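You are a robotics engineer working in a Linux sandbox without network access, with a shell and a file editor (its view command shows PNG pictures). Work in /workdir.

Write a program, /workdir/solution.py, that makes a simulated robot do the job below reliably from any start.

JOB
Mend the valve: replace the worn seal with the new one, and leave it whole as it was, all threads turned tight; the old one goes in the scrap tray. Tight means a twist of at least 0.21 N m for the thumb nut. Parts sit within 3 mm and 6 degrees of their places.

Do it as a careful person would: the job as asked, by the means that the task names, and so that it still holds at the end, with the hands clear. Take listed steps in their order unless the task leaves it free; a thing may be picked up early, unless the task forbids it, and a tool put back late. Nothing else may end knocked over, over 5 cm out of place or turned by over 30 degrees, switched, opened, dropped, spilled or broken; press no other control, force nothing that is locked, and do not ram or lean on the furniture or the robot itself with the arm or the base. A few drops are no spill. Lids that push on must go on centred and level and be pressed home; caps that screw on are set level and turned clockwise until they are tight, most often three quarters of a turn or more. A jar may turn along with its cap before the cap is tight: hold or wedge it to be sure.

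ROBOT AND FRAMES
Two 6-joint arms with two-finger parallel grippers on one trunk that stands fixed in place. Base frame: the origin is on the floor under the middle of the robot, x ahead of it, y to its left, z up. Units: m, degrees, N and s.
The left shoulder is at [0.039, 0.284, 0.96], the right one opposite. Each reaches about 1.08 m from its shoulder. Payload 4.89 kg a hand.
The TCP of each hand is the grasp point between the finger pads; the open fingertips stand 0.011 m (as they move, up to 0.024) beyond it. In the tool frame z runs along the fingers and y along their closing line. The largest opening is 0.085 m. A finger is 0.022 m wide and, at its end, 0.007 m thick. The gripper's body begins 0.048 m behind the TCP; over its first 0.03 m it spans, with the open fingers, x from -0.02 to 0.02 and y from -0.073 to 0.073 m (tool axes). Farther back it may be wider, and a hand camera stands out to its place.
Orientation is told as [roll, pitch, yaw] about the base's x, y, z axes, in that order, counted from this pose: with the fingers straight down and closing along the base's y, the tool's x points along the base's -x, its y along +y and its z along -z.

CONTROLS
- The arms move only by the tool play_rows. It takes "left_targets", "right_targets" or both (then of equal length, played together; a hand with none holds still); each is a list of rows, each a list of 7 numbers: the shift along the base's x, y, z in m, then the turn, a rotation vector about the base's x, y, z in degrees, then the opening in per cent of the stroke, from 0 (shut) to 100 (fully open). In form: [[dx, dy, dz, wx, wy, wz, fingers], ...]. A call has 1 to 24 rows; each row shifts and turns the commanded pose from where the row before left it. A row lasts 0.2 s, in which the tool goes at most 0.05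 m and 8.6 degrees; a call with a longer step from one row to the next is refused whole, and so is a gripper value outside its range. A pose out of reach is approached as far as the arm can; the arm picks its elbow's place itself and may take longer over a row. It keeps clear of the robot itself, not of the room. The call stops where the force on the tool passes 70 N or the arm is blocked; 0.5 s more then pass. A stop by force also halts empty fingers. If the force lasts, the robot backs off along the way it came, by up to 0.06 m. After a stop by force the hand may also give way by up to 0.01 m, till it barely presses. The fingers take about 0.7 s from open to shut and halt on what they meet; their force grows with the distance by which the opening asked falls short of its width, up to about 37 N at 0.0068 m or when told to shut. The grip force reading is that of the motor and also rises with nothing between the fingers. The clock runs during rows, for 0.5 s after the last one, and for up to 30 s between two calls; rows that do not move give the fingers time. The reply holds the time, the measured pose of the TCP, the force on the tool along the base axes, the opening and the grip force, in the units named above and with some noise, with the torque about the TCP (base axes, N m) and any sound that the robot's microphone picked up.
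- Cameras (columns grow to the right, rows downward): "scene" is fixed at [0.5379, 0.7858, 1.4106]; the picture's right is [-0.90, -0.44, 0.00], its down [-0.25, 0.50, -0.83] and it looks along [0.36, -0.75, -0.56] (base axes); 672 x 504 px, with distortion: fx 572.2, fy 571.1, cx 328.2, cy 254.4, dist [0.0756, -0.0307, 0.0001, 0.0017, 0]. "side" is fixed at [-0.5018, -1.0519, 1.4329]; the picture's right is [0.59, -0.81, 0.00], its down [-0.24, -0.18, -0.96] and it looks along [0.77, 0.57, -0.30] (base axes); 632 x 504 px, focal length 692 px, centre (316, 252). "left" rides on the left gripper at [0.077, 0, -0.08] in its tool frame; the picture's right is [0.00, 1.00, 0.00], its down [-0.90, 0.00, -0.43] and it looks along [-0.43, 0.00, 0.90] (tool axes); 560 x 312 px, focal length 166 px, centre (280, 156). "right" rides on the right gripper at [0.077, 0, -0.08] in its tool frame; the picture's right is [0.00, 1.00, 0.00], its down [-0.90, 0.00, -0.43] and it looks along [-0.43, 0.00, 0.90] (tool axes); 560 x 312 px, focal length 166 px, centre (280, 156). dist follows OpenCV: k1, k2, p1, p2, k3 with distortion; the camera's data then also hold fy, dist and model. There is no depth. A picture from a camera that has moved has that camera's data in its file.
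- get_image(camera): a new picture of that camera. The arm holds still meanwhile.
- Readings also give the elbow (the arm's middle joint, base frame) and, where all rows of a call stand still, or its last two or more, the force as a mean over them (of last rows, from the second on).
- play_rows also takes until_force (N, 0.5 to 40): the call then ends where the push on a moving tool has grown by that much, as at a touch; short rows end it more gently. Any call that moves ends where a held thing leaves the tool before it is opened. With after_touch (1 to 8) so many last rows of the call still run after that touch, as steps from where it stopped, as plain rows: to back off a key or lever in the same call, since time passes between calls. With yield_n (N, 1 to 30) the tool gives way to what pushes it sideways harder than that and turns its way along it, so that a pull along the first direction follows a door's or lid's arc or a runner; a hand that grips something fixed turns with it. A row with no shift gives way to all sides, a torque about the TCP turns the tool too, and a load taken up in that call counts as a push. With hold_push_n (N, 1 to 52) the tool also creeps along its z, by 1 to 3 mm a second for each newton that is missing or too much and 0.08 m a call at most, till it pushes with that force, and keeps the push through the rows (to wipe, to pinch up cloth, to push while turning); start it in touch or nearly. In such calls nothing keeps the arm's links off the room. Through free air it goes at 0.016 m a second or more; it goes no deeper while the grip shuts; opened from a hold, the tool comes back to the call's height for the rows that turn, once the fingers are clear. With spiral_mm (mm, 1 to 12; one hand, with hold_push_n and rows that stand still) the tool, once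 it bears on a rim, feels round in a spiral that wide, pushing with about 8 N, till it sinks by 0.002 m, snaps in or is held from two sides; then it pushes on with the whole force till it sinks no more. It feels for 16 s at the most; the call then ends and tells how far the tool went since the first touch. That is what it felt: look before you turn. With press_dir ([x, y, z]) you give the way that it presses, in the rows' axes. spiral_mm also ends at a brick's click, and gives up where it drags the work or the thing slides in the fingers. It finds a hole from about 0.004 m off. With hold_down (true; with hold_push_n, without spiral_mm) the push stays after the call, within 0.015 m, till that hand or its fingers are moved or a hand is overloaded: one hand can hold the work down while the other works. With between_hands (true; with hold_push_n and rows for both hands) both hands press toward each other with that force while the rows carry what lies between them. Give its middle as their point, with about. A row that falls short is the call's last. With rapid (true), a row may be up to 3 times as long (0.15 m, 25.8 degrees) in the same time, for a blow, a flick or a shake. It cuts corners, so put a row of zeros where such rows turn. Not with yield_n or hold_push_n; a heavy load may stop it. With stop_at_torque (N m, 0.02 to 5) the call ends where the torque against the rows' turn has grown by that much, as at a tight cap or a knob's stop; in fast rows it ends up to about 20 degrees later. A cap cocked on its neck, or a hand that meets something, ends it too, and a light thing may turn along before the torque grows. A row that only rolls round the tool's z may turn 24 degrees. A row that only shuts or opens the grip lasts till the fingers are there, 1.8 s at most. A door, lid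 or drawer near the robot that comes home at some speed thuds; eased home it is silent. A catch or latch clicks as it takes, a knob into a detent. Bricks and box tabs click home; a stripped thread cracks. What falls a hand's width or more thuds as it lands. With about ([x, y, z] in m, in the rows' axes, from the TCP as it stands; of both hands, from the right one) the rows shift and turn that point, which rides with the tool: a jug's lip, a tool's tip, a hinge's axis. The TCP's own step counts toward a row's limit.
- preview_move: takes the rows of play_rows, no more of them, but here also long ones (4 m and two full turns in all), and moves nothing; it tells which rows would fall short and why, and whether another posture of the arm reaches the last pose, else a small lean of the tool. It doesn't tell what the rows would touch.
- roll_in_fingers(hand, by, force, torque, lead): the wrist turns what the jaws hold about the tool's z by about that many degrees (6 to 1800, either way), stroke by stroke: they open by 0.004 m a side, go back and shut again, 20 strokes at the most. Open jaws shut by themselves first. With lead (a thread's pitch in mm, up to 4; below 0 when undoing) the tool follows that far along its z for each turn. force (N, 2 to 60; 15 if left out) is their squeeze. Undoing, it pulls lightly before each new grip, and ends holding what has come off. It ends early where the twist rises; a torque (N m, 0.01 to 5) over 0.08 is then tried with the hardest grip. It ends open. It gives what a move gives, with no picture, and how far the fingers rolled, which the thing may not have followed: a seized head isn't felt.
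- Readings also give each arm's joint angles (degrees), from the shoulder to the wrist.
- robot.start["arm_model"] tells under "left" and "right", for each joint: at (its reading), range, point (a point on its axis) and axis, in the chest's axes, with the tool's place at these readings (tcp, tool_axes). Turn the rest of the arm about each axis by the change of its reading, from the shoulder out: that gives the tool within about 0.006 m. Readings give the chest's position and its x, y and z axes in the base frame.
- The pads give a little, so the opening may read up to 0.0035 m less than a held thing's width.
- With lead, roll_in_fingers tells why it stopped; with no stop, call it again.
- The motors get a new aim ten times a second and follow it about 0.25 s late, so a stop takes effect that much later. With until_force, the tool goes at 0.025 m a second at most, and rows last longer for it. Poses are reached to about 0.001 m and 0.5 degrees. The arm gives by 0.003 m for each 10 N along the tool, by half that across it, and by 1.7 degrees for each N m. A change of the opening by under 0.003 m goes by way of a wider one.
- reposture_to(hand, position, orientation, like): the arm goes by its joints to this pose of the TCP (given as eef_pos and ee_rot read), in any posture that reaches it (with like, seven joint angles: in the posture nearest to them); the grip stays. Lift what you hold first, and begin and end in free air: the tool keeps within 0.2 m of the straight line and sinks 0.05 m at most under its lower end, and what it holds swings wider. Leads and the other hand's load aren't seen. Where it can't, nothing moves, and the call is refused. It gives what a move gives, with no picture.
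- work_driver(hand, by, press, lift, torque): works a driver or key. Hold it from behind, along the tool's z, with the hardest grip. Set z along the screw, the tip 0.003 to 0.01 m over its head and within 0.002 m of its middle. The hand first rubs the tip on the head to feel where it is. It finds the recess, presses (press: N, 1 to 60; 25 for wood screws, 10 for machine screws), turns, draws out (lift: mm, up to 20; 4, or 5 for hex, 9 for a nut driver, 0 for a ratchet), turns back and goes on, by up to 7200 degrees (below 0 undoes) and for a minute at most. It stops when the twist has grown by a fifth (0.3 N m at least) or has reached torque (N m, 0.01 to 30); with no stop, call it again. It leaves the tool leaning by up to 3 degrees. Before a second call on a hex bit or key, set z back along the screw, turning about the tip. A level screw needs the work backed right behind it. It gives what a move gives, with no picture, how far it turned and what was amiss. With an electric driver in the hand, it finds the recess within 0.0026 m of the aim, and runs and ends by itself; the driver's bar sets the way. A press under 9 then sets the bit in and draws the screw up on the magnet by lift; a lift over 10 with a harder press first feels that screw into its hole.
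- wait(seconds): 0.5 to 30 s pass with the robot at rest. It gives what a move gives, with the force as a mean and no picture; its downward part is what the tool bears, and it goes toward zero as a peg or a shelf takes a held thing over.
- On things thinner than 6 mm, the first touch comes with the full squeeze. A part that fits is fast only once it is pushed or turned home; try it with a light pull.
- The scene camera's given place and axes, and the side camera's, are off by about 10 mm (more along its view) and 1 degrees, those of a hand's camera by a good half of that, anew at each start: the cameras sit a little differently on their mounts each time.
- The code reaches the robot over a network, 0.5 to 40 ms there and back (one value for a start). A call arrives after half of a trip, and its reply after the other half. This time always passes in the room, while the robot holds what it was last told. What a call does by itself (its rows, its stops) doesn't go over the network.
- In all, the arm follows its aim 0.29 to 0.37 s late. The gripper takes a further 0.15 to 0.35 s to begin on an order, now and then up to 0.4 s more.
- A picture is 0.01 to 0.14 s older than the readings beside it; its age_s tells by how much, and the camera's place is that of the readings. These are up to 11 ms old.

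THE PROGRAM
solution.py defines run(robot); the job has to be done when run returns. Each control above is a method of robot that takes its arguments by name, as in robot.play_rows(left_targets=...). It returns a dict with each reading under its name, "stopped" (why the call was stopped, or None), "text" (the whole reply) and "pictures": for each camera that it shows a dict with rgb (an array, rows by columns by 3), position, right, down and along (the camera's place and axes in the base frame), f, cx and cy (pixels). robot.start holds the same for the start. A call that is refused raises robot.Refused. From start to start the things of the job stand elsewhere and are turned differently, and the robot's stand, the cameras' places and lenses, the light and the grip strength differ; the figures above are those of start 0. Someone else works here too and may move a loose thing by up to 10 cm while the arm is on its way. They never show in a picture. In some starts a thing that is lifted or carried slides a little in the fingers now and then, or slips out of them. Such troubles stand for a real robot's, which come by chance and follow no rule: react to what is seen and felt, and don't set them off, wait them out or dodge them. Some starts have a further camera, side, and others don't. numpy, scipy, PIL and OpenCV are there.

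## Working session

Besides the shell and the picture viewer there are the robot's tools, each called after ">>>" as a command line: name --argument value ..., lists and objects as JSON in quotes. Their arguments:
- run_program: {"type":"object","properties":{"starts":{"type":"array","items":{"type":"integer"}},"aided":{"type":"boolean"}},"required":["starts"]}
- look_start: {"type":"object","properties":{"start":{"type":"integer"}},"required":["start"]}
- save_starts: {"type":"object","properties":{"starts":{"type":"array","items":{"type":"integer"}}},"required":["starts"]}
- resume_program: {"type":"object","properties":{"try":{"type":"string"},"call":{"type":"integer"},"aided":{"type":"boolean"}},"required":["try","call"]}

Start 0 reads:
time: 0.0
left_eef_pos: [0.5189, 0.212, 1.1597]
left_ee_rot: [0.0, 0.0, 0.0]
left_force: [0.0, -0.5, 0.2]
left_torque: [0.0, -0.03, -0.01]
left_opening: 0.0852
left_grasp_force: 0.1
left_joint angles: [8.9, -0.8, 0.0, 88.4, 87.6, 90.0, 8.9]
left_elbow: [0.0545, 0.4149, 1.3878]
right_eef_pos: [0.5121, -0.228, 1.1557]
right_ee_rot: [0.0, 0.0, 0.0]
right_force: [0.3, 0.5, -0.3]
right_torque: [-0.04, -0.01, 0.07]
right_opening: 0.0852
right_grasp_force: 0.1
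right_joint angles: [7.2, -2.6, 0.0, 90.7, 88.1, 90.0, 7.2]
right_elbow: [0.0379, -0.4179, 1.385]
chest position: [-0.0001, 0.0001, 0.9601]
chest axes: [[1.0, -0.0004, 0.0], [0.0004, 1.0, 0.0], [0.0, 0.0, 1.0]]
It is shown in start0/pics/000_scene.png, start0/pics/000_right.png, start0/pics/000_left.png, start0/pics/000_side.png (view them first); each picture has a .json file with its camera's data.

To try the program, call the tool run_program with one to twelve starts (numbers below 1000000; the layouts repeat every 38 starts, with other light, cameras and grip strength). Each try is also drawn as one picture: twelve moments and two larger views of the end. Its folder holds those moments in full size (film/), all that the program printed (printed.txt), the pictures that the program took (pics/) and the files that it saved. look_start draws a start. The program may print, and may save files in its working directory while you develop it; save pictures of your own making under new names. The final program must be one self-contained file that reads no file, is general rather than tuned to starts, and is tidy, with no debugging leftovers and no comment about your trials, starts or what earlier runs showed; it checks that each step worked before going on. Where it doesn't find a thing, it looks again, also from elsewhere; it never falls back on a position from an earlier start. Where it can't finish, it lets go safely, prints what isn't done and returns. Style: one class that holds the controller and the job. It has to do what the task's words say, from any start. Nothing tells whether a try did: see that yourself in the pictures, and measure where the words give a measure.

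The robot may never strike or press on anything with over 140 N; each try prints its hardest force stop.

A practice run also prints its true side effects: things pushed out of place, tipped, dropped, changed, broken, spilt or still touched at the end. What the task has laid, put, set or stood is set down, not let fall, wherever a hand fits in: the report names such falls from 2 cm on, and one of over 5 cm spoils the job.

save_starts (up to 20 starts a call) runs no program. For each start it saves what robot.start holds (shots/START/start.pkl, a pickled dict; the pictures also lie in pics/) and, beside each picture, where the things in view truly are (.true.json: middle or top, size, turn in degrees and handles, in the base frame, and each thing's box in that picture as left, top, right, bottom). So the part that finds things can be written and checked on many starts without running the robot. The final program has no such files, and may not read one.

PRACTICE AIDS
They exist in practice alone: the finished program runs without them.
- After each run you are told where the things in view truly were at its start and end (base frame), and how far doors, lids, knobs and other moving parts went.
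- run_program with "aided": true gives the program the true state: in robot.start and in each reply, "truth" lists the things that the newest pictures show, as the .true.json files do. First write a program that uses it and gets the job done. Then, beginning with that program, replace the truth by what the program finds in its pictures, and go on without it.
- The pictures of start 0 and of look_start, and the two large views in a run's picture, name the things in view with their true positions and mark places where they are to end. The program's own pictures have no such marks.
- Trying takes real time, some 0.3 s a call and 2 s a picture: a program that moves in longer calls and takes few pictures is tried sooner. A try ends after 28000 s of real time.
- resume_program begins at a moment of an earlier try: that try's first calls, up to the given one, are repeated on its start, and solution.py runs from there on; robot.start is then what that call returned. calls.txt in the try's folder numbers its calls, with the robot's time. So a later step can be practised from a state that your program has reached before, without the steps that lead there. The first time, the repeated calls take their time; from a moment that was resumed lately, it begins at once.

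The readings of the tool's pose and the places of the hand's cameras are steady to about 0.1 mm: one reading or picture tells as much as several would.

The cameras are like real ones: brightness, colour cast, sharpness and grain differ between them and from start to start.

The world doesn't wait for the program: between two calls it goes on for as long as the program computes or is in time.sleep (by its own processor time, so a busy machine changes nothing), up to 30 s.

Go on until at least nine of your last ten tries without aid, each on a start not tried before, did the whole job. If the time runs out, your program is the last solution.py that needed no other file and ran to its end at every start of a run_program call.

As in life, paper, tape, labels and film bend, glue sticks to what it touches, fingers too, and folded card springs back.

```bash
cd /workdir; ls -laR . | head -50; cat start0/pics/*.json; nproc; free -g; python3 --version; pip list 2>/dev/null
```

```text
.:
total 16
drwxr-xr-x  4 agent agent 4096 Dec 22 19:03 .
drwxr-xr-x 22 root  root  4096 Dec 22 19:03 ..
drwxr-xr-x  2 agent agent 4096 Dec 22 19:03 pics
drwxr-xr-x  3 agent agent 4096 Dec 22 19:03 start0

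./pics:
total 8
drwxr-xr-x 2 agent agent 4096 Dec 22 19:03 .
drwxr-xr-x 4 agent agent 4096 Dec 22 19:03 ..

./start0:
total 12
drwxr-xr-x 3 agent agent 4096 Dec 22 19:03 .
drwxr-xr-x 4 agent agent 4096 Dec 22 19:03 ..
drwxr-xr-x 2 agent agent 4096 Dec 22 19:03 pics

./start0/pics:
total 1376
drwxr-xr-x 2 agent agent   4096 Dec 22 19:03 .
drwxr-xr-x 3 agent agent   4096 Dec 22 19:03 ..
-rw-r--r-- 1 agent agent    196 Jan  1  1970 000_left.json
-rw-r--r-- 1 agent agent 245787 Jan  1  1970 000_left.png
-rw-r--r-- 1 agent agent    195 Jan  1  1970 000_right.json
-rw-r--r-- 1 agent agent 235823 Jan  1  1970 000_right.png
-rw-r--r-- 1 agent agent    277 Jan  1  1970 000_scene.json
-rw-r--r-- 1 agent agent 453494 Jan  1  1970 000_scene.png
-rw-r--r-- 1 agent agent    200 Jan  1  1970 000_side.json
-rw-r--r-- 1 agent agent 441024 Jan  1  1970 000_side.png
{"position": [0.4423, 0.2123, 1.2399], "right": [0.0014, 1.0, 0.0003], "down": [0.9022, -0.0013, 0.4314], "along": [0.4314, -0.0003, -0.9022], "f": 166.5, "cx": 280.0, "cy": 156.0, "age_s": 0.085}{"position": [0.4354, -0.2272, 1.236], "right": [0.0009, 1.0, 0.0006], "down": [0.9023, -0.0011, 0.4312], "along": [0.4312, 0.0002, -0.9023], "f": 166.5, "cx": 280.0, "cy": 156.0, "age_s": 0.084}{"position": [0.5379, 0.7858, 1.4106], "right": [-0.8983, -0.4393, 0.0], "down": [-0.2453, 0.5017, -0.8295], "along": [0.3644, -0.7452, -0.5585], "f": 572.2, "cx": 328.2, "cy": 254.4, "fy": 571.1, "dist": [0.0756, -0.0307, 0.0001, 0.0017, 0], "model": "radial", "age_s": 0.108}{"position": [-0.5018, -1.0519, 1.4329], "right": [0.5932, -0.8051, 0.0], "down": [-0.2378, -0.1752, -0.9554], "along": [0.7691, 0.5667, -0.2954], "f": 692.4, "cx": 316.0, "cy": 252.0, "age_s": 0.101}2
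               total        used        free      shared  buff/cache   available
Mem:               3           0           3           0           0           3
Swap:              0           0           0
Python 3.13.15
```

View /workdir/start0/pics/000_scene.png

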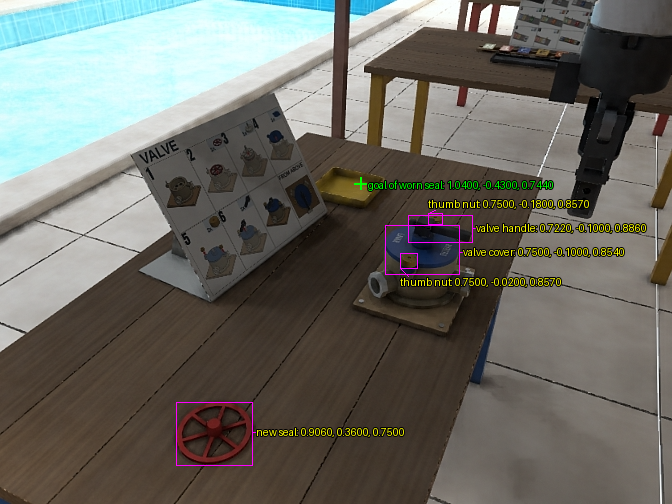

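View /workdir/start0/pics/000_right.png

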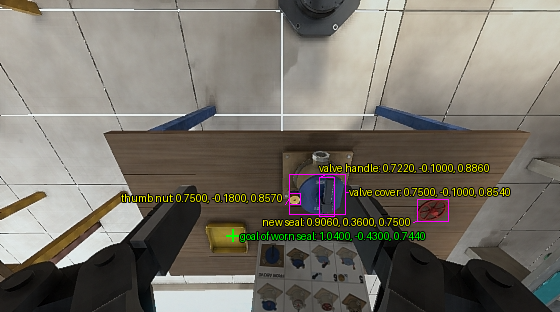

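View /workdir/start0/pics/000_left.png

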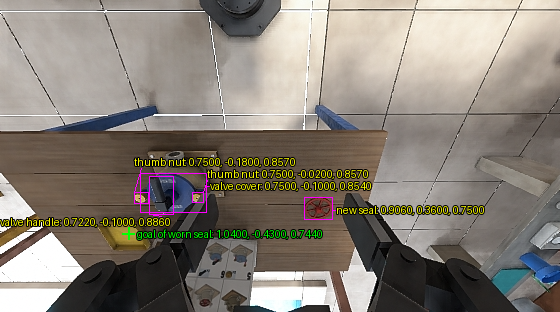

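View /workdir/start0/pics/000_side.png

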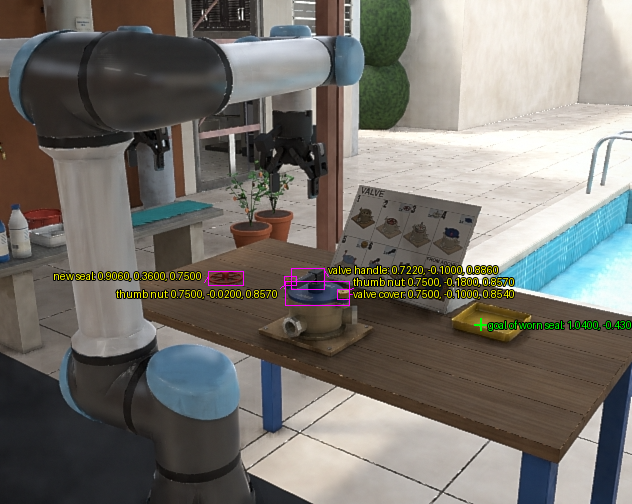

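>>> save_starts --starts '[0,1,2,3,4,5,6,7,8,9,10,11,12,13,14,15,16,17,18,19]'

```text
shots/0: start.pkl, pics/000_scene.true.json, pics/000_right.true.json, pics/000_left.true.json, pics/000_side.true.json
shots/1: start.pkl, pics/000_scene.true.json, pics/000_right.true.json, pics/000_left.true.json, pics/000_side.true.json
shots/2: start.pkl, pics/000_scene.true.json, pics/000_right.true.json, pics/000_left.true.json, pics/000_side.true.json
shots/3: start.pkl, pics/000_scene.true.json, pics/000_right.true.json, pics/000_left.true.json, pics/000_side.true.json
shots/4: start.pkl, pics/000_scene.true.json, pics/000_right.true.json, pics/000_left.true.json, pics/000_side.true.json
shots/5: start.pkl, pics/000_scene.true.json, pics/000_right.true.json, pics/000_left.true.json, pics/000_side.true.json
shots/6: start.pkl, pics/000_scene.true.json, pics/000_right.true.json, pics/000_left.true.json, pics/000_side.true.json
shots/7: start.pkl, pics/000_scene.true.json, pics/000_right.true.json, pics/000_left.true.json, pics/000_side.true.json
shots/8: start.pkl, pics/000_scene.true.json, pics/000_right.true.json, pics/000_left.true.json, pics/000_side.true.json
shots/9: start.pkl, pics/000_scene.true.json, pics/000_right.true.json, pics/000_left.true.json, pics/000_side.true.json
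shots/10: start.pkl, pics/000_scene.true.json, pics/000_right.true.json, pics/000_left.true.json, pics/000_side.true.json
shots/11: start.pkl, pics/000_scene.true.json, pics/000_right.true.json, pics/000_left.true.json, pics/000_side.true.json
shots/12: start.pkl, pics/000_scene.true.json, pics/000_right.true.json, pics/000_left.true.json, pics/000_side.true.json
shots/13: start.pkl, pics/000_scene.true.json, pics/000_right.true.json, pics/000_left.true.json, pics/000_side.true.json
shots/14: start.pkl, pics/000_scene.true.json, pics/000_right.true.json, pics/000_left.true.json, pics/000_side.true.json
shots/15: start.pkl, pics/000_scene.true.json, pics/000_right.true.json, pics/000_left.true.json, pics/000_side.true.json
shots/16: start.pkl, pics/000_scene.true.json, pics/000_right.true.json, pics/000_left.true.json, pics/000_side.true.json
shots/17: start.pkl, pics/000_scene.true.json, pics/000_right.true.json, pics/000_left.true.json, pics/000_side.true.json
shots/18: start.pkl, pics/000_scene.true.json, pics/000_right.true.json, pics/000_left.true.json, pics/000_side.true.json
shots/19: start.pkl, pics/000_scene.true.json, pics/000_right.true.json, pics/000_left.true.json, pics/000_side.true.json
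```

```bash
cd /workdir; ls shots shots/0 shots/0/* pics | head -80; cat shots/0/pics/*scene*.true.json; python3 -c "
import numpy, scipy, cv2, PIL; print(numpy.__version__, scipy.__version__, cv2.__version__, PIL.__version__)"
```

```text
shots/0/start.pkl

pics:

shots:
0
1
10
11
12
13
14
15
16
17
18
19
2
3
4
5
6
7
8
9

shots/0:
pics
start.pkl

shots/0/pics:
000_left.json
000_left.png
000_left.true.json
000_right.json
000_right.png
000_right.true.json
000_scene.json
000_scene.png
000_scene.true.json
000_side.json
000_side.png
000_side.true.json
{"time_s": 0.0, "things": [{"name": "new seal", "centre": [0.906, 0.36, 0.75], "size": [0.106, 0.106, 0.02], "yaw": 47.0, "tilt": 0, "foot_top_z": [0.74, 0.76], "box": [176, 402, 252, 465]}, {"name": "valve cover", "centre": [0.75, -0.1, 0.854], "size": [0.187, 0.136, 0.029], "yaw": -90.0, "tilt": 0, "foot_top_z": [0.84, 0.869], "box": [385, 225, 459, 274]}, {"name": "valve handle", "centre": [0.722, -0.1, 0.886], "size": [0.028, 0.115, 0.026], "yaw": -90.0, "tilt": 2, "foot_top_z": [0.871, 0.902], "box": [408, 215, 472, 242]}, {"name": "thumb nut", "centre": [0.75, -0.02, 0.857], "size": [0.029, 0.029, 0.017], "yaw": -90.0, "tilt": 0, "foot_top_z": [0.849, 0.866], "box": [400, 253, 417, 268]}, {"name": "thumb nut", "centre": [0.75, -0.18, 0.857], "size": [0.029, 0.029, 0.017], "yaw": -90.0, "tilt": 0, "foot_top_z": [0.849, 0.866], "box": [428, 213, 442, 224]}, {"name": "scrap tray", "top": [1.04, -0.43, 0.744], "size": [0.14, 0.14], "yaw": -90.0}]}2.3.5 1.16.1 4.12.0 12.3.0
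```

>>> save_starts --starts '[20,21,22,23,24,25,26,27,28,29,30,31,32,33,34,35,36,37,38,39]'

```text
shots/20: start.pkl, pics/000_scene.true.json, pics/000_right.true.json, pics/000_left.true.json, pics/000_side.true.json
shots/21: start.pkl, pics/000_scene.true.json, pics/000_right.true.json, pics/000_left.true.json, pics/000_side.true.json
shots/22: start.pkl, pics/000_scene.true.json, pics/000_right.true.json, pics/000_left.true.json, pics/000_side.true.json
shots/23: start.pkl, pics/000_scene.true.json, pics/000_right.true.json, pics/000_left.true.json, pics/000_side.true.json
shots/24: start.pkl, pics/000_scene.true.json, pics/000_right.true.json, pics/000_left.true.json, pics/000_side.true.json
shots/25: start.pkl, pics/000_scene.true.json, pics/000_right.true.json, pics/000_left.true.json, pics/000_side.true.json
shots/26: start.pkl, pics/000_scene.true.json, pics/000_right.true.json, pics/000_left.true.json, pics/000_side.true.json
shots/27: start.pkl, pics/000_scene.true.json, pics/000_right.true.json, pics/000_left.true.json, pics/000_side.true.json
shots/28: start.pkl, pics/000_scene.true.json, pics/000_right.true.json, pics/000_left.true.json, pics/000_side.true.json
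shots/29: start.pkl, pics/000_scene.true.json, pics/000_right.true.json, pics/000_left.true.json, pics/000_side.true.json
shots/30: start.pkl, pics/000_scene.true.json, pics/000_right.true.json, pics/000_left.true.json, pics/000_side.true.json
shots/31: start.pkl, pics/000_scene.true.json, pics/000_right.true.json, pics/000_left.true.json, pics/000_side.true.json
shots/32: start.pkl, pics/000_scene.true.json, pics/000_right.true.json, pics/000_left.true.json, pics/000_side.true.json
shots/33: start.pkl, pics/000_scene.true.json, pics/000_right.true.json, pics/000_left.true.json, pics/000_side.true.json
shots/34: start.pkl, pics/000_scene.true.json, pics/000_right.true.json, pics/000_left.true.json, pics/000_side.true.json
shots/35: start.pkl, pics/000_scene.true.json, pics/000_right.true.json, pics/000_left.true.json, pics/000_side.true.json
shots/36: start.pkl, pics/000_scene.true.json, pics/000_right.true.json, pics/000_left.true.json, pics/000_side.true.json
shots/37: start.pkl, pics/000_scene.true.json, pics/000_right.true.json, pics/000_left.true.json, pics/000_side.true.json
shots/38: start.pkl, pics/000_scene.true.json, pics/000_right.true.json, pics/000_left.true.json, pics/000_side.true.json
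shots/39: start.pkl, pics/000_scene.true.json, pics/000_right.true.json, pics/000_left.true.json, pics/000_side.true.json
```

```bash
cd /workdir; cat > summ.py <<'E'
import json,glob,pickle,numpy as np
for s in range(40):
    th={}
    try: st=pickle.load(open(f'shots/{s}/start.pkl','rb'))
    except Exception as e: continue
    for f in sorted(glob.glob(f'shots/{s}/pics/*.true.json')):
        for t in json.load(open(f))['things']:
            p=t.get('centre',t.get('top'))
            th[(t['name'],tuple(p))]=t
    print(s,list(st['pictures']),st['left_eef_pos'],st['right_eef_pos'], st['pictures']['scene']['position'])
    for (n,p),t in th.items(): print('    ',n,p,t['size'],t['yaw'],t.get('tilt'),t.get('foot_top_z'))
E
python3 summ.py | head -150; python3 -c "
import pickle
st=pickle.load(open('shots/0/start.pkl','rb'))
for k,v in st.items():
    if k!='pictures': print(k,v)
for k,v in st['pictures'].items(): print(k,{a:b for a,b in v.items() if a!='rgb'})
"
```

```text
0 ['scene', 'right', 'left', 'side'] [0.5189, 0.212, 1.1597] [0.5121, -0.228, 1.1557] [0.5379 0.7858 1.4106]
     new seal (0.906, 0.36, 0.75) [0.106, 0.106, 0.02] 47.0 0 [0.74, 0.76]
     valve cover (0.75, -0.1, 0.854) [0.187, 0.136, 0.029] -90.0 0 [0.84, 0.869]
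     valve handle (0.722, -0.1, 0.886) [0.028, 0.115, 0.026] -90.0 2 [0.871, 0.902]
     thumb nut (0.75, -0.02, 0.857) [0.029, 0.029, 0.017] -90.0 0 [0.849, 0.866]
     thumb nut (0.75, -0.18, 0.857) [0.029, 0.029, 0.017] -90.0 0 [0.849, 0.866]
     scrap tray (1.04, -0.43, 0.744) [0.14, 0.14] -90.0 None None
1 ['scene', 'right', 'left', 'side'] [0.5337, 0.1714, 1.0882] [0.523, -0.2014, 1.0993] [0.2551 0.9412 1.5645]
     new seal (0.846, 0.307, 0.75) [0.106, 0.106, 0.02] -158.0 0 [0.74, 0.76]
     valve cover (0.75, -0.05, 0.854) [0.187, 0.136, 0.029] -90.0 0 [0.84, 0.869]
     valve handle (0.722, -0.05, 0.886) [0.028, 0.115, 0.026] -90.0 2 [0.871, 0.902]
     thumb nut (0.75, 0.03, 0.857) [0.029, 0.029, 0.017] -90.0 0 [0.849, 0.866]
     thumb nut (0.75, -0.13, 0.857) [0.029, 0.029, 0.017] -90.0 0 [0.849, 0.866]
     scrap tray (1.04, -0.38, 0.744) [0.14, 0.14] -90.0 None None
2 ['scene', 'right', 'left', 'side'] [0.5483, 0.2474, 1.1517] [0.5216, -0.2051, 1.1308] [0.3298 1.406  1.8013]
     new seal (0.947, 0.36, 0.75) [0.106, 0.106, 0.02] -137.0 0 [0.74, 0.76]
     valve cover (0.75, 0.0, 0.854) [0.187, 0.136, 0.029] -90.0 0 [0.84, 0.869]
     valve handle (0.722, 0.0, 0.886) [0.028, 0.115, 0.026] -90.0 2 [0.871, 0.902]
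     thumb nut (0.75, 0.08, 0.857) [0.029, 0.029, 0.017] -90.0 0 [0.849, 0.866]
     thumb nut (0.75, -0.08, 0.857) [0.029, 0.029, 0.017] -90.0 0 [0.849, 0.866]
     scrap tray (1.04, -0.33, 0.744) [0.14, 0.14] -90.0 None None
3 ['scene', 'right', 'left', 'side'] [0.509, 0.2343, 1.1719] [0.5822, -0.2334, 1.1448] [0.5622 0.3313 1.8378]
     new seal (0.971, 0.446, 0.75) [0.106, 0.106, 0.02] -67.0 0 [0.74, 0.76]
     valve cover (0.8, 0.05, 0.854) [0.187, 0.136, 0.029] -90.0 0 [0.84, 0.869]
     valve handle (0.772, 0.05, 0.886) [0.028, 0.115, 0.026] -90.0 2 [0.871, 0.902]
     thumb nut (0.8, 0.13, 0.857) [0.029, 0.029, 0.017] -90.0 0 [0.849, 0.866]
     thumb nut (0.8, -0.03, 0.857) [0.029, 0.029, 0.017] -90.0 0 [0.849, 0.866]
     scrap tray (1.09, -0.28, 0.744) [0.14, 0.14] -90.0 None None
4 ['scene', 'right', 'left', 'side'] [0.5564, 0.2146, 1.1709] [0.5246, -0.1971, 1.1235] [-0.0058  0.8595  1.3251]
     new seal (0.789, 0.326, 0.75) [0.106, 0.106, 0.02] 95.0 0 [0.74, 0.76]
     valve cover (0.75, 0.0, 0.854) [0.187, 0.136, 0.029] -90.0 0 [0.84, 0.869]
     valve handle (0.722, 0.0, 0.886) [0.028, 0.115, 0.026] -90.0 2 [0.871, 0.902]
     thumb nut (0.75, 0.08, 0.857) [0.029, 0.029, 0.017] -90.0 0 [0.849, 0.866]
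     thumb nut (0.75, -0.08, 0.857) [0.029, 0.029, 0.017] -90.0 0 [0.849, 0.866]
     scrap tray (1.04, -0.33, 0.744) [0.14, 0.14] -90.0 None None
5 ['scene', 'right', 'left', 'side'] [0.5427, 0.1403, 1.1202] [0.5052, -0.2421, 1.1219] [-0.1097  0.6725  1.2698]
     new seal (0.864, 0.19, 0.75) [0.106, 0.106, 0.02] 112.0 0 [0.74, 0.76]
     valve cover (0.75, -0.1, 0.854) [0.187, 0.136, 0.029] -90.0 0 [0.84, 0.869]
     valve handle (0.722, -0.1, 0.886) [0.028, 0.115, 0.026] -90.0 2 [0.871, 0.902]
     thumb nut (0.75, -0.02, 0.857) [0.029, 0.029, 0.017] -90.0 0 [0.849, 0.866]
     thumb nut (0.75, -0.18, 0.857) [0.029, 0.029, 0.017] -90.0 0 [0.849, 0.866]
     scrap tray (1.04, -0.43, 0.744) [0.14, 0.14] -90.0 None None
6 ['scene', 'right', 'left', 'side'] [0.5598, 0.3797, 1.1029] [0.4665, -0.0872, 1.1451] [0.451  0.2762 2.1846]
     new seal (0.874, 0.455, 0.75) [0.106, 0.106, 0.02] 40.0 0 [0.74, 0.76]
     valve cover (0.8, 0.1, 0.854) [0.187, 0.136, 0.029] -90.0 0 [0.84, 0.869]
     valve handle (0.772, 0.1, 0.886) [0.028, 0.115, 0.026] -90.0 2 [0.871, 0.902]
     thumb nut (0.8, 0.18, 0.857) [0.029, 0.029, 0.017] -90.0 0 [0.849, 0.866]
     thumb nut (0.8, 0.02, 0.857) [0.029, 0.029, 0.017] -90.0 0 [0.849, 0.866]
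     scrap tray (1.09, -0.23, 0.744) [0.14, 0.14] -90.0 None None
7 ['scene', 'right', 'left', 'side'] [0.5387, 0.271, 1.1194] [0.5496, -0.1089, 1.1217] [0.2218 0.5667 1.1985]
     new seal (0.874, 0.293, 0.75) [0.106, 0.106, 0.02] 3.0 0 [0.74, 0.76]
     valve rotor (0.8, 0.1, 0.855) [0.104, 0.104, 0.075] -90.0 0 [0.817, 0.892]
     valve cover (0.8, 0.1, 0.854) [0.187, 0.136, 0.029] -90.0 0 [0.84, 0.869]
     valve handle (0.772, 0.1, 0.886) [0.028, 0.115, 0.026] -90.0 2 [0.871, 0.902]
     thumb nut (0.8, 0.18, 0.857) [0.029, 0.029, 0.017] -90.0 0 [0.849, 0.866]
     thumb nut (0.8, 0.02, 0.857) [0.029, 0.029, 0.017] -90.0 0 [0.849, 0.866]
     scrap tray (1.09, -0.23, 0.744) [0.14, 0.14] -90.0 None None
8 ['scene', 'right', 'left', 'side'] [0.5009, 0.2518, 1.0914] [0.6492, -0.2327, 1.0935] [ 0.5819 -0.0125  1.8768]
     new seal (0.91, 0.356, 0.75) [0.106, 0.106, 0.02] -41.0 0 [0.74, 0.76]
     valve cover (0.75, -0.05, 0.854) [0.187, 0.136, 0.029] -90.0 0 [0.84, 0.869]
     valve handle (0.722, -0.05, 0.886) [0.028, 0.115, 0.026] -90.0 2 [0.871, 0.902]
     thumb nut (0.75, 0.03, 0.857) [0.029, 0.029, 0.017] -90.0 0 [0.849, 0.866]
     thumb nut (0.75, -0.13, 0.857) [0.029, 0.029, 0.017] -90.0 0 [0.849, 0.866]
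     scrap tray (1.04, -0.38, 0.744) [0.14, 0.14] -90.0 None None
9 ['scene', 'right', 'left', 'side'] [0.4938, 0.2652, 1.0689] [0.6306, -0.2449, 1.072] [0.4648 0.7012 1.296 ]
     new seal (0.85, 0.244, 0.75) [0.106, 0.106, 0.02] 28.0 0 [0.74, 0.76]
     valve cover (0.75, 0.0, 0.854) [0.187, 0.136, 0.029] -90.0 0 [0.84, 0.869]
     valve handle (0.722, 0.0, 0.886) [0.028, 0.115, 0.026] -90.0 2 [0.871, 0.902]
     thumb nut (0.75, 0.08, 0.857) [0.029, 0.029, 0.017] -90.0 0 [0.849, 0.866]
     thumb nut (0.75, -0.08, 0.857) [0.029, 0.029, 0.017] -90.0 0 [0.849, 0.866]
     scrap tray (1.04, -0.33, 0.744) [0.14, 0.14] -90.0 None None
10 ['scene', 'right', 'left', 'side'] [0.4902, 0.3547, 1.1642] [0.4673, -0.083, 1.1507] [0.1062 0.6159 1.2084]
     new seal (0.84, 0.383, 0.75) [0.106, 0.106, 0.02] 42.0 0 [0.74, 0.76]
     valve cover (0.75, 0.1, 0.854) [0.187, 0.136, 0.029] -90.0 0 [0.84, 0.869]
     valve handle (0.722, 0.1, 0.886) [0.028, 0.115, 0.026] -90.0 2 [0.871, 0.902]
     thumb nut (0.75, 0.18, 0.857) [0.029, 0.029, 0.017] -90.0 0 [0.849, 0.866]
     thumb nut (0.75, 0.02, 0.857) [0.029, 0.029, 0.017] -90.0 0 [0.849, 0.866]
     scrap tray (1.04, -0.23, 0.744) [0.14, 0.14] -90.0 None None
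11 ['scene', 'right', 'left', 'side'] [0.5528, 0.2779, 1.1317] [0.5364, -0.1638, 1.1381] [0.4795 0.0725 1.8482]
     new seal (0.729, 0.357, 0.75) [0.106, 0.106, 0.02] 128.0 0 [0.74, 0.76]
     valve cover (0.75, 0.0, 0.854) [0.187, 0.136, 0.029] -90.0 0 [0.84, 0.869]
     valve handle (0.722, 0.0, 0.886) [0.028, 0.115, 0.026] -90.0 2 [0.871, 0.902]
     thumb nut (0.75, 0.08, 0.857) [0.029, 0.029, 0.017] -90.0 0 [0.849, 0.866]
     thumb nut (0.75, -0.08, 0.857) [0.029, 0.029, 0.017] -90.0 0 [0.849, 0.866]
     scrap tray (1.04, -0.33, 0.744) [0.14, 0.14] -90.0 None None
12 ['scene', 'right', 'left', 'side'] [0.4779, 0.2931, 1.1574] [0.6011, -0.1997, 1.1091] [-0.257   0.6191  1.2577]
     new seal (0.713, 0.325, 0.75) [0.106, 0.106, 0.02] 147.0 0 [0.74, 0.76]
     valve cover (0.75, 0.1, 0.854) [0.187, 0.136, 0.029] -90.0 0 [0.84, 0.869]
     valve handle (0.722, 0.1, 0.886) [0.028, 0.115, 0.026] -90.0 2 [0.871, 0.902]
     thumb nut (0.75, 0.18, 0.857) [0.029, 0.029, 0.017] -90.0 0 [0.849, 0.866]
     thumb nut (0.75, 0.02, 0.857) [0.029, 0.029, 0.017] -90.0 0 [0.849, 0.866]
     scrap tray (1.04, -0.23, 0.744) [0.14, 0.14] -90.0 None None
13 ['scene', 'right', 'left', 'side'] [0.5, 0.2534, 1.1462] [0.6293, -0.2458, 1.1111] [-0.1353 -0.6102  1.3938]
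     new seal (0.795, 0.365, 0.75) [0.106, 0.106, 0.02] -133.0 0 [0.74, 0.76]
     valve cover (0.75, 0.1, 0.854) [0.187, 0.136, 0.029] -90.0 0 [0.84, 0.869]
     valve handle (0.722, 0.1, 0.886) [0.028, 0.115, 0.026] -90.0 2 [0.871, 0.902]
     thumb nut (0.75, 0.18, 0.857) [0.029, 0.029, 0.017] -90.0 0 [0.849, 0.866]
     thumb nut (0.75, 0.02, 0.857) [0.029, 0.029, 0.017] -90.0 0 [0.849, 0.866]
     scrap tray (1.04, -0.23, 0.744) [0.14, 0.14] -90.0 None None
14 ['scene', 'right', 'left', 'side'] [0.6118, 0.2885, 1.0731] [0.5223, -0.204, 1.169] [0.39   0.9105 1.3468]
     new seal (0.887, 0.529, 0.75) [0.106, 0.106, 0.02] -150.0 0 [0.74, 0.76]
     valve cover (0.8, 0.05, 0.854) [0.187, 0.136, 0.029] -90.0 0 [0.84, 0.869]
     valve handle (0.772, 0.05, 0.886) [0.028, 0.115, 0.026] -90.0 2 [0.871, 0.902]
     thumb nut (0.8, 0.13, 0.857) [0.029, 0.029, 0.017] -90.0 0 [0.849, 0.866]
     thumb nut (0.8, -0.03, 0.857) [0.029, 0.029, 0.017] -90.0 0 [0.849, 0.866]
     scrap tray (1.09, -0.28, 0.744) [0.14, 0.14] -90.0 None None
15 ['scene', 'right', 'left', 'side'] [0.5387, 0.1551, 1.0847] [0.5258, -0.194, 1.1589] [-0.1128  0.591   1.2577]
     new seal (0.887, 0.133, 0.75) [0.106, 0.106, 0.02] 127.0 0 [0.74, 0.76]
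     valve cover (0.75, 0.0, 0.854) [0.187, 0.136, 0.029] -90.0 0 [0.84, 0.869]
     valve handle (0.722, 0.0, 0.886) [0.028, 0.115, 0.026] -90.0 2 [0.871, 0.902]
     thumb nut (0.75, 0.08, 0.857) [0.029, 0.029, 0.017] -90.0 0 [0.849, 0.866]
     thumb nut (0.75, -0.08, 0.857) [0.029, 0.029, 0.017] -90.0 0 [0.849, 0.866]
     scrap tray (1.04, -0.33, 0.744) [0.14, 0.14] -90.0 None None
16 ['scene', 'right', 'left', 'side'] [0.6166, 0.2289, 1.1212] [0.6103, -0.2944, 1.0852] [0.3417 1.2885 1.7624]
     new seal (0.842, 0.25, 0.75) [0.106, 0.106, 0.02] 87.0 0 [0.74, 0.76]
     valve cover (0.75, 0.0, 0.854) [0.187, 0.136, 0.029] -90.0 0 [0.84, 0.869]
     valve handle (0.722, 0.0, 0.886) [0.028, 0.115, 0.026] -90.0 2 [0.871, 0.902]
     thumb nut (0.75, 0.08, 0.857) [0.029, 0.029, 0.017] -90.0 0 [0.849, 0.866]
     thumb nut (0.75, -0.08, 0.857) [0.029, 0.029, 0.017] -90.0 0 [0.849, 0.866]
     scrap tray (1.04, -0.33, 0.744) [0.14, 0.14] -90.0 None None
17 ['scene', 'right', 'left', 'side'] [0.5261, 0.1933, 1.1011] [0.4947, -0.2637, 1.1554] [-0.2302  1.4578  2.0237]
     new seal (0.773, 0.212, 0.75) [0.106, 0.106, 0.02] 126.0 0 [0.74, 0.76]
     valve cover (0.75, -0.05, 0.854) [0.187, 0.136, 0.029] -90.0 0 [0.84, 0.869]
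     valve handle (0.722, -0.05, 0.886) [0.028, 0.115, 0.026] -90.0 2 [0.871, 0.902]
     thumb nut (0.75, 0.03, 0.857) [0.029, 0.029, 0.017] -90.0 0 [0.849, 0.866]
     thumb nut (0.75, -0.13, 0.857) [0.029, 0.029, 0.017] -90.0 0 [0.849, 0.866]
     scrap tray (1.04, -0.38, 0.744) [0.14, 0.14] -90.0 None None
18 ['scene', 'right', 'left', 'side'] [0.538, 0.1569, 1.166] [0.5984, -0.3443, 1.1636] [0.3396 0.5813 1.206 ]
     new seal (0.759, 0.172, 0.75) [0.106, 0.106, 0.02] -97.0 0 [0.74, 0.76]
     valve cover (0.8, -0.05, 0.854) [0.187, 0.136, 0.029] -90.0 0 [0.84, 0.869]
     valve handle (0.772, -0.05, 0.886) [0.028, 0.115, 0.026] -90.0 2 [0.871, 0.902]
     thumb nut (0.8, 0.03, 0.857) [0.029, 0.029, 0.017] -90.0 0 [0.849, 0.866]
     thumb nut (0.8, -0.13, 0.857) [0.029, 0.029, 0.017] -90.0 0 [0.849, 0.866]
     scrap tray (1.09, -0.38, 0.744) [0.14, 0.14] -90.0 None None
19 ['scene', 'right', 'left', 'side'] [0.5414, 0.1455, 1.095] [0.4845, -0.282, 1.1676] [0.2914 0.8077 1.5787]
     new seal (0.854, 0.165, 0.75) [0.106, 0.106, 0.02] -168.0 0 [0.74, 0.76]
     valve cover (0.8, -0.05, 0.854) [0.187, 0.136, 0.029] -90.0 0 [0.84, 0.869]
     valve handle (0.772, -0.05, 0.886) [0.028, 0.115, 0.026] -90.0 2 [0.871, 0.902]
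     thumb nut (0.8, 0.03, 0.857) [0.029, 0.029, 0.017] -90.0 0 [0.849, 0.866]
     thumb nut (0.8, -0.13, 0.857) [0.029, 0.029, 0.017] -90.0 0 [0.849, 0.866]
     scrap tray (1.09, -0.38, 0.744) [0.14, 0.14] -90.0 None None
20 ['scene', 'right', 'left', 'side'] [0.6367, 0.2878, 1.1019] [0.5581, -0.2732, 1.1651] [ 0.7123 -0.0118  1.8453]
     new seal (0.733, 0.239, 0.75) [0.106, 0.106, 0.02] 9.0 0 [0.74, 0.76]
     valve cover (0.75, 0.0, 0.854) [0.187, 0.136, 0.029] -90.0 0 [0.84, 0.869]
     valve handle (0.722, 0.0, 0.886) [0.028, 0.115, 0.026] -90.0 2 [0.871, 0.902]
     thumb nut (0.75, 0.08, 0.857) [0.029, 0.029, 0.017] -90.0 0 [0.849, 0.866]
     thumb nut (0.75, -0.08, 0.857) [0.029, 0.029, 0.017] -90.0 0 [0.849, 0.866]
     scrap tray (1.04, -0.33, 0.744) [0.14, 0.14] -90.0 None None
21 ['scene', 'right', 'left', 'side'] [0.5355, 0.1657, 1.0837] [0.4973, -0.2585, 1.1636] [0.3248 0.6239 1.0773]
     new seal (0.849, 0.193, 0.75) [0.106, 0.106, 0.02] -175.0 0 [0.74, 0.76]
stopped None
text time: 0.0
left_eef_pos: [0.5189, 0.212, 1.1597]
left_ee_rot: [0.0, 0.0, 0.0]
left_force: [0.0, -0.5, 0.2]
left_torque: [0.0, -0.03, -0.01]
left_opening: 0.0852
left_grasp_force: 0.1
left_joint angles: [8.9, -0.8, 0.0, 88.4, 87.6, 90.0, 8.9]
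left_elbow: [0.0545, 0.4149, 1.3878]
right_eef_pos: [0.5121, -0.228, 1.1557]
right_ee_rot: [0.0, 0.0, 0.0]
right_force: [0.3, 0.5, -0.3]
right_torque: [-0.04, -0.01, 0.07]
right_opening: 0.0852
right_grasp_force: 0.1
right_joint angles: [7.2, -2.6, 0.0, 90.7, 88.1, 90.0, 7.2]
right_elbow: [0.0379, -0.4179, 1.385]
chest position: [-0.0001, 0.0001, 0.9601]
chest axes: [[1.0, -0.0004, 0.0], [0.0004, 1.0, 0.0], [0.0, 0.0, 1.0]]
time 0.0
left_eef_pos [0.5189, 0.212, 1.1597]
left_ee_rot [0.0, 0.0, 0.0]
left_force [0.0, -0.5, 0.2]
left_torque [0.0, -0.03, -0.01]
left_opening 0.0852
left_grasp_force 0.1
left_joint angles [8.9, -0.8, 0.0, 88.4, 87.6, 90.0, 8.9]
left_elbow [0.0545, 0.4149, 1.3878]
right_eef_pos [0.5121, -0.228, 1.1557]
right_ee_rot [0.0, 0.0, 0.0]
right_force [0.3, 0.5, -0.3]
right_torque [-0.04, -0.01, 0.07]
right_opening 0.0852
right_grasp_force 0.1
right_joint angles [7.2, -2.6, 0.0, 90.7, 88.1, 90.0, 7.2]
right_elbow [0.0379, -0.4179, 1.385]
chest position [-0.0001, 0.0001, 0.9601]
chest axes [[1.0, -0.0004, 0.0], [0.0004, 1.0, 0.0], [0.0, 0.0, 1.0]]
arm_model {'left': {'at': [8.93, -0.82, 0.0, 88.37, 87.55, 90.0, 8.91], 'range': [[-170.0, 170.0], [-95.0, 112.0], [0.0, 0.0], [2.0, 164.0], [-66.0, 273.0], [-170.0, 170.0], [-175.0, 175.0]], 'point': [[0.06, 0.42, 0.0], [0.0386, 0.2837, 0.0], [0.0386, 0.2837, 0.0], [0.0529, 0.414, 0.425], [0.4398, 0.3532, 0.4417], [0.42, 0.2278, 0.4417], [0.5188, 0.2122, 0.3417]], 'axis': [[0.0, 0.0, -1.0], [0.1553, 0.9879, 0.0], [0.0, 0.0, 0.0], [0.1553, 0.9879, 0.0], [-0.1553, -0.9879, 0.0], [0.9879, -0.1553, 0.0001], [-0.0001, 0.0001, 1.0]], 'slides': [False, False, False, False, False, False, False], 'tcp': [0.5189, 0.2122, 0.1997], 'tool_axes': [[-1.0, 0.0004, -0.0001], [0.0004, 1.0, -0.0001], [0.0001, -0.0001, -1.0]]}, 'right':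 {'at': [7.21, -2.57, 0.0, 90.67, 88.1, 90.0, 7.23], 'range': [[-170.0, 170.0], [-95.0, 112.0], [0.0, 0.0], [2.0, 164.0], [-66.0, 273.0], [-170.0, 170.0], [-175.0, 175.0]], 'point': [[0.06, -0.42, 0.0], [0.0427, -0.2831, 0.0], [0.0427, -0.2831, 0.0], [0.0402, -0.4154, 0.4246], [0.4289, -0.3663, 0.4376], [0.413, -0.2403, 0.4376], [0.5122, -0.2278, 0.3376]], 'axis': [[0.0, 0.0, 1.0], [-0.1254, 0.9921, 0.0], [0.0, 0.0, 0.0], [-0.1254, 0.9921, 0.0], [0.1254, -0.9921, 0.0], [-0.9921, -0.1254, 0.0], [-0.0001, 0.0, -1.0]], 'slides': [False, False, False, False, False, False, False], 'tcp': [0.5122, -0.2278, 0.1955], 'tool_axes': [[-1.0, 0.0004, 0.0001], [0.0004, 1.0, 0.0], [-0.0001, 0.0, -1.0]]}}
scene {'position': array([0.5379, 0.7858, 1.4106]), 'right': array([-0.8983, -0.4393,  0.    ]), 'down': array([-0.2453,  0.5017, -0.8295]), 'along': array([ 0.3644, -0.7452, -0.5585]), 'f': 572.2, 'cx': 328.2, 'cy': 254.4, 'fy': 571.1, 'dist': array([ 0.0756, -0.0307,  0.0001,  0.0017,  0.    ]), 'model': 'radial', 'age_s': 0.108}
right {'position': array([ 0.4354, -0.2272,  1.236 ]), 'right': array([9.e-04, 1.e+00, 6.e-04]), 'down': array([ 0.9023, -0.0011,  0.4312]), 'along': array([ 4.312e-01,  2.000e-04, -9.023e-01]), 'f': 166.5, 'cx': 280.0, 'cy': 156.0, 'age_s': 0.084}
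left {'position': array([0.4423, 0.2123, 1.2399]), 'right': array([1.4e-03, 1.0e+00, 3.0e-04]), 'down': array([ 0.9022, -0.0013,  0.4314]), 'along': array([ 4.314e-01, -3.000e-04, -9.022e-01]), 'f': 166.5, 'cx': 280.0, 'cy': 156.0, 'age_s': 0.085}
side {'position': array([-0.5018, -1.0519,  1.4329]), 'right': array([ 0.5932, -0.8051,  0.    ]), 'down': array([-0.2378, -0.1752, -0.9554]), 'along': array([ 0.7691,  0.5667, -0.2954]), 'f': 692.4, 'cx': 316.0, 'cy': 252.0, 'age_s': 0.101}
```

```bash
cd /workdir; python3 summ.py | tail -n +147 | grep -v "thumb nut\|handle"; python3 - <<'E'
from PIL import Image
ims=[Image.open(f'shots/{s}/pics/000_scene.png').resize((400,300)) for s in range(20)]
W=Image.new('RGB',(2000,1200))
for i,im in enumerate(ims): W.paste(im,((i%5)*400,(i//5)*300))
W.save('m_scene0.png')
ims=[Image.open(f'shots/{s}/pics/000_scene.png').resize((400,300)) for s in range(20,40)]
for i,im in enumerate(ims): W.paste(im,((i%5)*400,(i//5)*300))
W.save('m_scene1.png')
E
```

```text
     scrap tray (1.04, -0.33, 0.744) [0.14, 0.14] -90.0 None None
21 ['scene', 'right', 'left', 'side'] [0.5355, 0.1657, 1.0837] [0.4973, -0.2585, 1.1636] [0.3248 0.6239 1.0773]
     new seal (0.849, 0.193, 0.75) [0.106, 0.106, 0.02] -175.0 0 [0.74, 0.76]
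     valve rotor (0.75, -0.05, 0.855) [0.104, 0.104, 0.075] -90.0 0 [0.817, 0.892]
     valve cover (0.75, -0.05, 0.854) [0.187, 0.136, 0.029] -90.0 0 [0.84, 0.869]
     scrap tray (1.04, -0.38, 0.744) [0.14, 0.14] -90.0 None None
22 ['scene', 'right', 'left', 'side'] [0.4864, 0.2782, 1.13] [0.5438, -0.1357, 1.1544] [ 0.4997 -0.0078  1.8318]
     new seal (0.963, 0.392, 0.75) [0.106, 0.106, 0.02] 108.0 0 [0.74, 0.76]
     valve cover (0.75, 0.05, 0.854) [0.187, 0.136, 0.029] -90.0 0 [0.84, 0.869]
     scrap tray (1.04, -0.28, 0.744) [0.14, 0.14] -90.0 None None
23 ['scene', 'right', 'left', 'side'] [0.546, 0.3547, 1.1723] [0.5399, -0.1508, 1.1399] [0.2333 0.6656 1.2481]
     new seal (0.875, 0.311, 0.75) [0.106, 0.106, 0.02] 38.0 0 [0.74, 0.76]
     valve cover (0.75, 0.1, 0.854) [0.187, 0.136, 0.029] -90.0 0 [0.84, 0.869]
     scrap tray (1.04, -0.23, 0.744) [0.14, 0.14] -90.0 None None
24 ['scene', 'right', 'left', 'side'] [0.5119, 0.2288, 1.0967] [0.5068, -0.2397, 1.1698] [ 0.6915 -0.1301  1.8421]
     new seal (0.947, 0.212, 0.75) [0.106, 0.106, 0.02] 173.0 0 [0.74, 0.76]
     valve cover (0.75, -0.05, 0.854) [0.187, 0.136, 0.029] -90.0 0 [0.84, 0.869]
     scrap tray (1.04, -0.38, 0.744) [0.14, 0.14] -90.0 None None
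25 ['scene', 'right', 'left', 'side'] [0.5785, 0.3066, 1.1439] [0.6095, -0.2479, 1.0885] [-0.1799  0.8107  1.3153]
     new seal (0.976, 0.391, 0.75) [0.106, 0.106, 0.02] 16.0 0 [0.74, 0.76]
     valve cover (0.75, 0.0, 0.854) [0.187, 0.136, 0.029] -90.0 0 [0.84, 0.869]
     scrap tray (1.04, -0.33, 0.744) [0.14, 0.14] -90.0 None None
26 ['scene', 'right', 'left', 'side'] [0.5583, 0.2344, 1.0823] [0.5184, -0.2127, 1.1013] [ 0.5621 -0.1083  1.8441]
     new seal (0.875, 0.375, 0.75) [0.106, 0.106, 0.02] 44.0 0 [0.74, 0.76]
     valve cover (0.8, 0.0, 0.854) [0.187, 0.136, 0.029] -90.0 0 [0.84, 0.869]
     scrap tray (1.09, -0.33, 0.744) [0.14, 0.14] -90.0 None None
27 ['scene', 'right', 'left', 'side'] [0.522, 0.2043, 1.1401] [0.5891, -0.3288, 1.112] [ 0.9562 -0.0258  1.8407]
     new seal (0.807, 0.2, 0.75) [0.106, 0.106, 0.02] -29.0 0 [0.74, 0.76]
     valve cover (0.75, -0.1, 0.854) [0.187, 0.136, 0.029] -90.0 0 [0.84, 0.869]
     scrap tray (1.04, -0.43, 0.744) [0.14, 0.14] -90.0 None None
28 ['scene', 'right', 'left', 'side'] [0.4723, 0.3021, 1.1667] [0.5464, -0.1245, 1.1311] [0.3745 0.7065 1.385 ]
     new seal (0.899, 0.28, 0.75) [0.106, 0.106, 0.02] -159.0 0 [0.74, 0.76]
     valve cover (0.75, 0.1, 0.854) [0.187, 0.136, 0.029] -90.0 0 [0.84, 0.869]
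     scrap tray (1.04, -0.23, 0.744) [0.14, 0.14] -90.0 None None
29 ['scene', 'right', 'left', 'side'] [0.5107, 0.2313, 1.1653] [0.5226, -0.2019, 1.108] [0.9369 0.0578 1.8788]
     new seal (0.849, 0.194, 0.75) [0.106, 0.106, 0.02] 10.0 0 [0.74, 0.76]
     valve cover (0.8, -0.05, 0.854) [0.187, 0.136, 0.029] -90.0 0 [0.84, 0.869]
     scrap tray (1.09, -0.38, 0.744) [0.14, 0.14] -90.0 None None
30 ['scene', 'right', 'left', 'side'] [0.5228, 0.2021, 1.1426] [0.5588, -0.2757, 1.1325] [0.3474 0.6004 1.2659]
     new seal (0.712, 0.18, 0.75) [0.106, 0.106, 0.02] -46.0 0 [0.74, 0.76]
     valve cover (0.75, -0.1, 0.854) [0.187, 0.136, 0.029] -90.0 0 [0.84, 0.869]
     scrap tray (1.04, -0.43, 0.744) [0.14, 0.14] -90.0 None None
31 ['scene', 'right', 'left', 'side'] [0.519, 0.2118, 1.15] [0.6038, -0.2481, 1.0763] [0.4565 0.7262 1.2655]
     new seal (0.828, 0.275, 0.75) [0.106, 0.106, 0.02] 171.0 0 [0.74, 0.76]
     valve cover (0.75, 0.0, 0.854) [0.187, 0.136, 0.029] -90.0 0 [0.84, 0.869]
     scrap tray (1.04, -0.33, 0.744) [0.14, 0.14] -90.0 None None
32 ['scene', 'right', 'left', 'side'] [0.5317, 0.1776, 1.1443] [0.6504, -0.3871, 1.0688] [0.0799 0.7525 1.4333]
     new seal (0.768, 0.131, 0.75) [0.106, 0.106, 0.02] -129.0 0 [0.74, 0.76]
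     valve cover (0.8, -0.1, 0.854) [0.187, 0.136, 0.029] -90.0 0 [0.84, 0.869]
     scrap tray (1.09, -0.43, 0.744) [0.14, 0.14] -90.0 None None
33 ['scene', 'right', 'left', 'side'] [0.5987, 0.3221, 1.157] [0.5824, -0.2744, 1.1252] [0.0486 0.8594 1.4192]
     new seal (0.798, 0.285, 0.75) [0.106, 0.106, 0.02] 32.0 0 [0.74, 0.76]
     valve cover (0.75, 0.0, 0.854) [0.187, 0.136, 0.029] -90.0 0 [0.84, 0.869]
     scrap tray (1.04, -0.33, 0.744) [0.14, 0.14] -90.0 None None
34 ['scene', 'right', 'left', 'side'] [0.5362, 0.164, 1.0971] [0.5716, -0.4042, 1.0751] [ 0.5032 -0.0314  1.7787]
     new seal (0.804, 0.158, 0.75) [0.106, 0.106, 0.02] 167.0 0 [0.74, 0.76]
     valve cover (0.75, -0.1, 0.854) [0.187, 0.136, 0.029] -90.0 0 [0.84, 0.869]
     scrap tray (1.04, -0.43, 0.744) [0.14, 0.14] -90.0 None None
35 ['scene', 'right', 'left', 'side'] [0.529, 0.2853, 1.1312] [0.5092, -0.234, 1.122] [0.3688 0.6869 1.2436]
     new seal (0.805, 0.246, 0.75) [0.106, 0.106, 0.02] -179.0 0 [0.74, 0.76]
     valve cover (0.75, 0.0, 0.854) [0.187, 0.136, 0.029] -90.0 0 [0.84, 0.869]
     scrap tray (1.04, -0.33, 0.744) [0.14, 0.14] -90.0 None None
36 ['scene', 'right', 'left', 'side'] [0.5335, 0.1718, 1.1741] [0.6091, -0.4312, 1.1349] [0.4913 0.63   1.3205]
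     new seal (0.897, 0.075, 0.75) [0.106, 0.106, 0.02] -19.0 0 [0.74, 0.76]
     valve cover (0.8, -0.1, 0.854) [0.187, 0.136, 0.029] -90.0 0 [0.84, 0.869]
     scrap tray (1.09, -0.43, 0.744) [0.14, 0.14] -90.0 None None
37 ['scene', 'right', 'left', 'side'] [0.5048, 0.2441, 1.1328] [0.5169, -0.2172, 1.1485] [0.2012 0.5365 1.2492]
     new seal (0.696, 0.225, 0.75) [0.106, 0.106, 0.02] 143.0 0 [0.74, 0.76]
     valve cover (0.75, 0.0, 0.854) [0.187, 0.136, 0.029] -90.0 0 [0.84, 0.869]
     scrap tray (1.04, -0.33, 0.744) [0.14, 0.14] -90.0 None None
38 ['scene', 'right', 'left', 'side'] [0.5412, 0.1457, 1.125] [0.5712, -0.2347, 1.1497] [0.4137 0.6969 1.4683]
     new seal (0.906, 0.36, 0.75) [0.106, 0.106, 0.02] 47.0 0 [0.74, 0.76]
     valve cover (0.75, -0.1, 0.854) [0.187, 0.136, 0.029] -90.0 0 [0.84, 0.869]
     scrap tray (1.04, -0.43, 0.744) [0.14, 0.14] -90.0 None None
39 ['scene', 'right', 'left', 'side'] [0.5388, 0.154, 1.1636] [0.5262, -0.193, 1.1314] [-0.154   0.7093  1.3514]
     new seal (0.846, 0.307, 0.75) [0.106, 0.106, 0.02] -158.0 0 [0.74, 0.76]
     valve cover (0.75, -0.05, 0.854) [0.187, 0.136, 0.029] -90.0 0 [0.84, 0.869]
     scrap tray (1.04, -0.38, 0.744) [0.14, 0.14] -90.0 None None
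```

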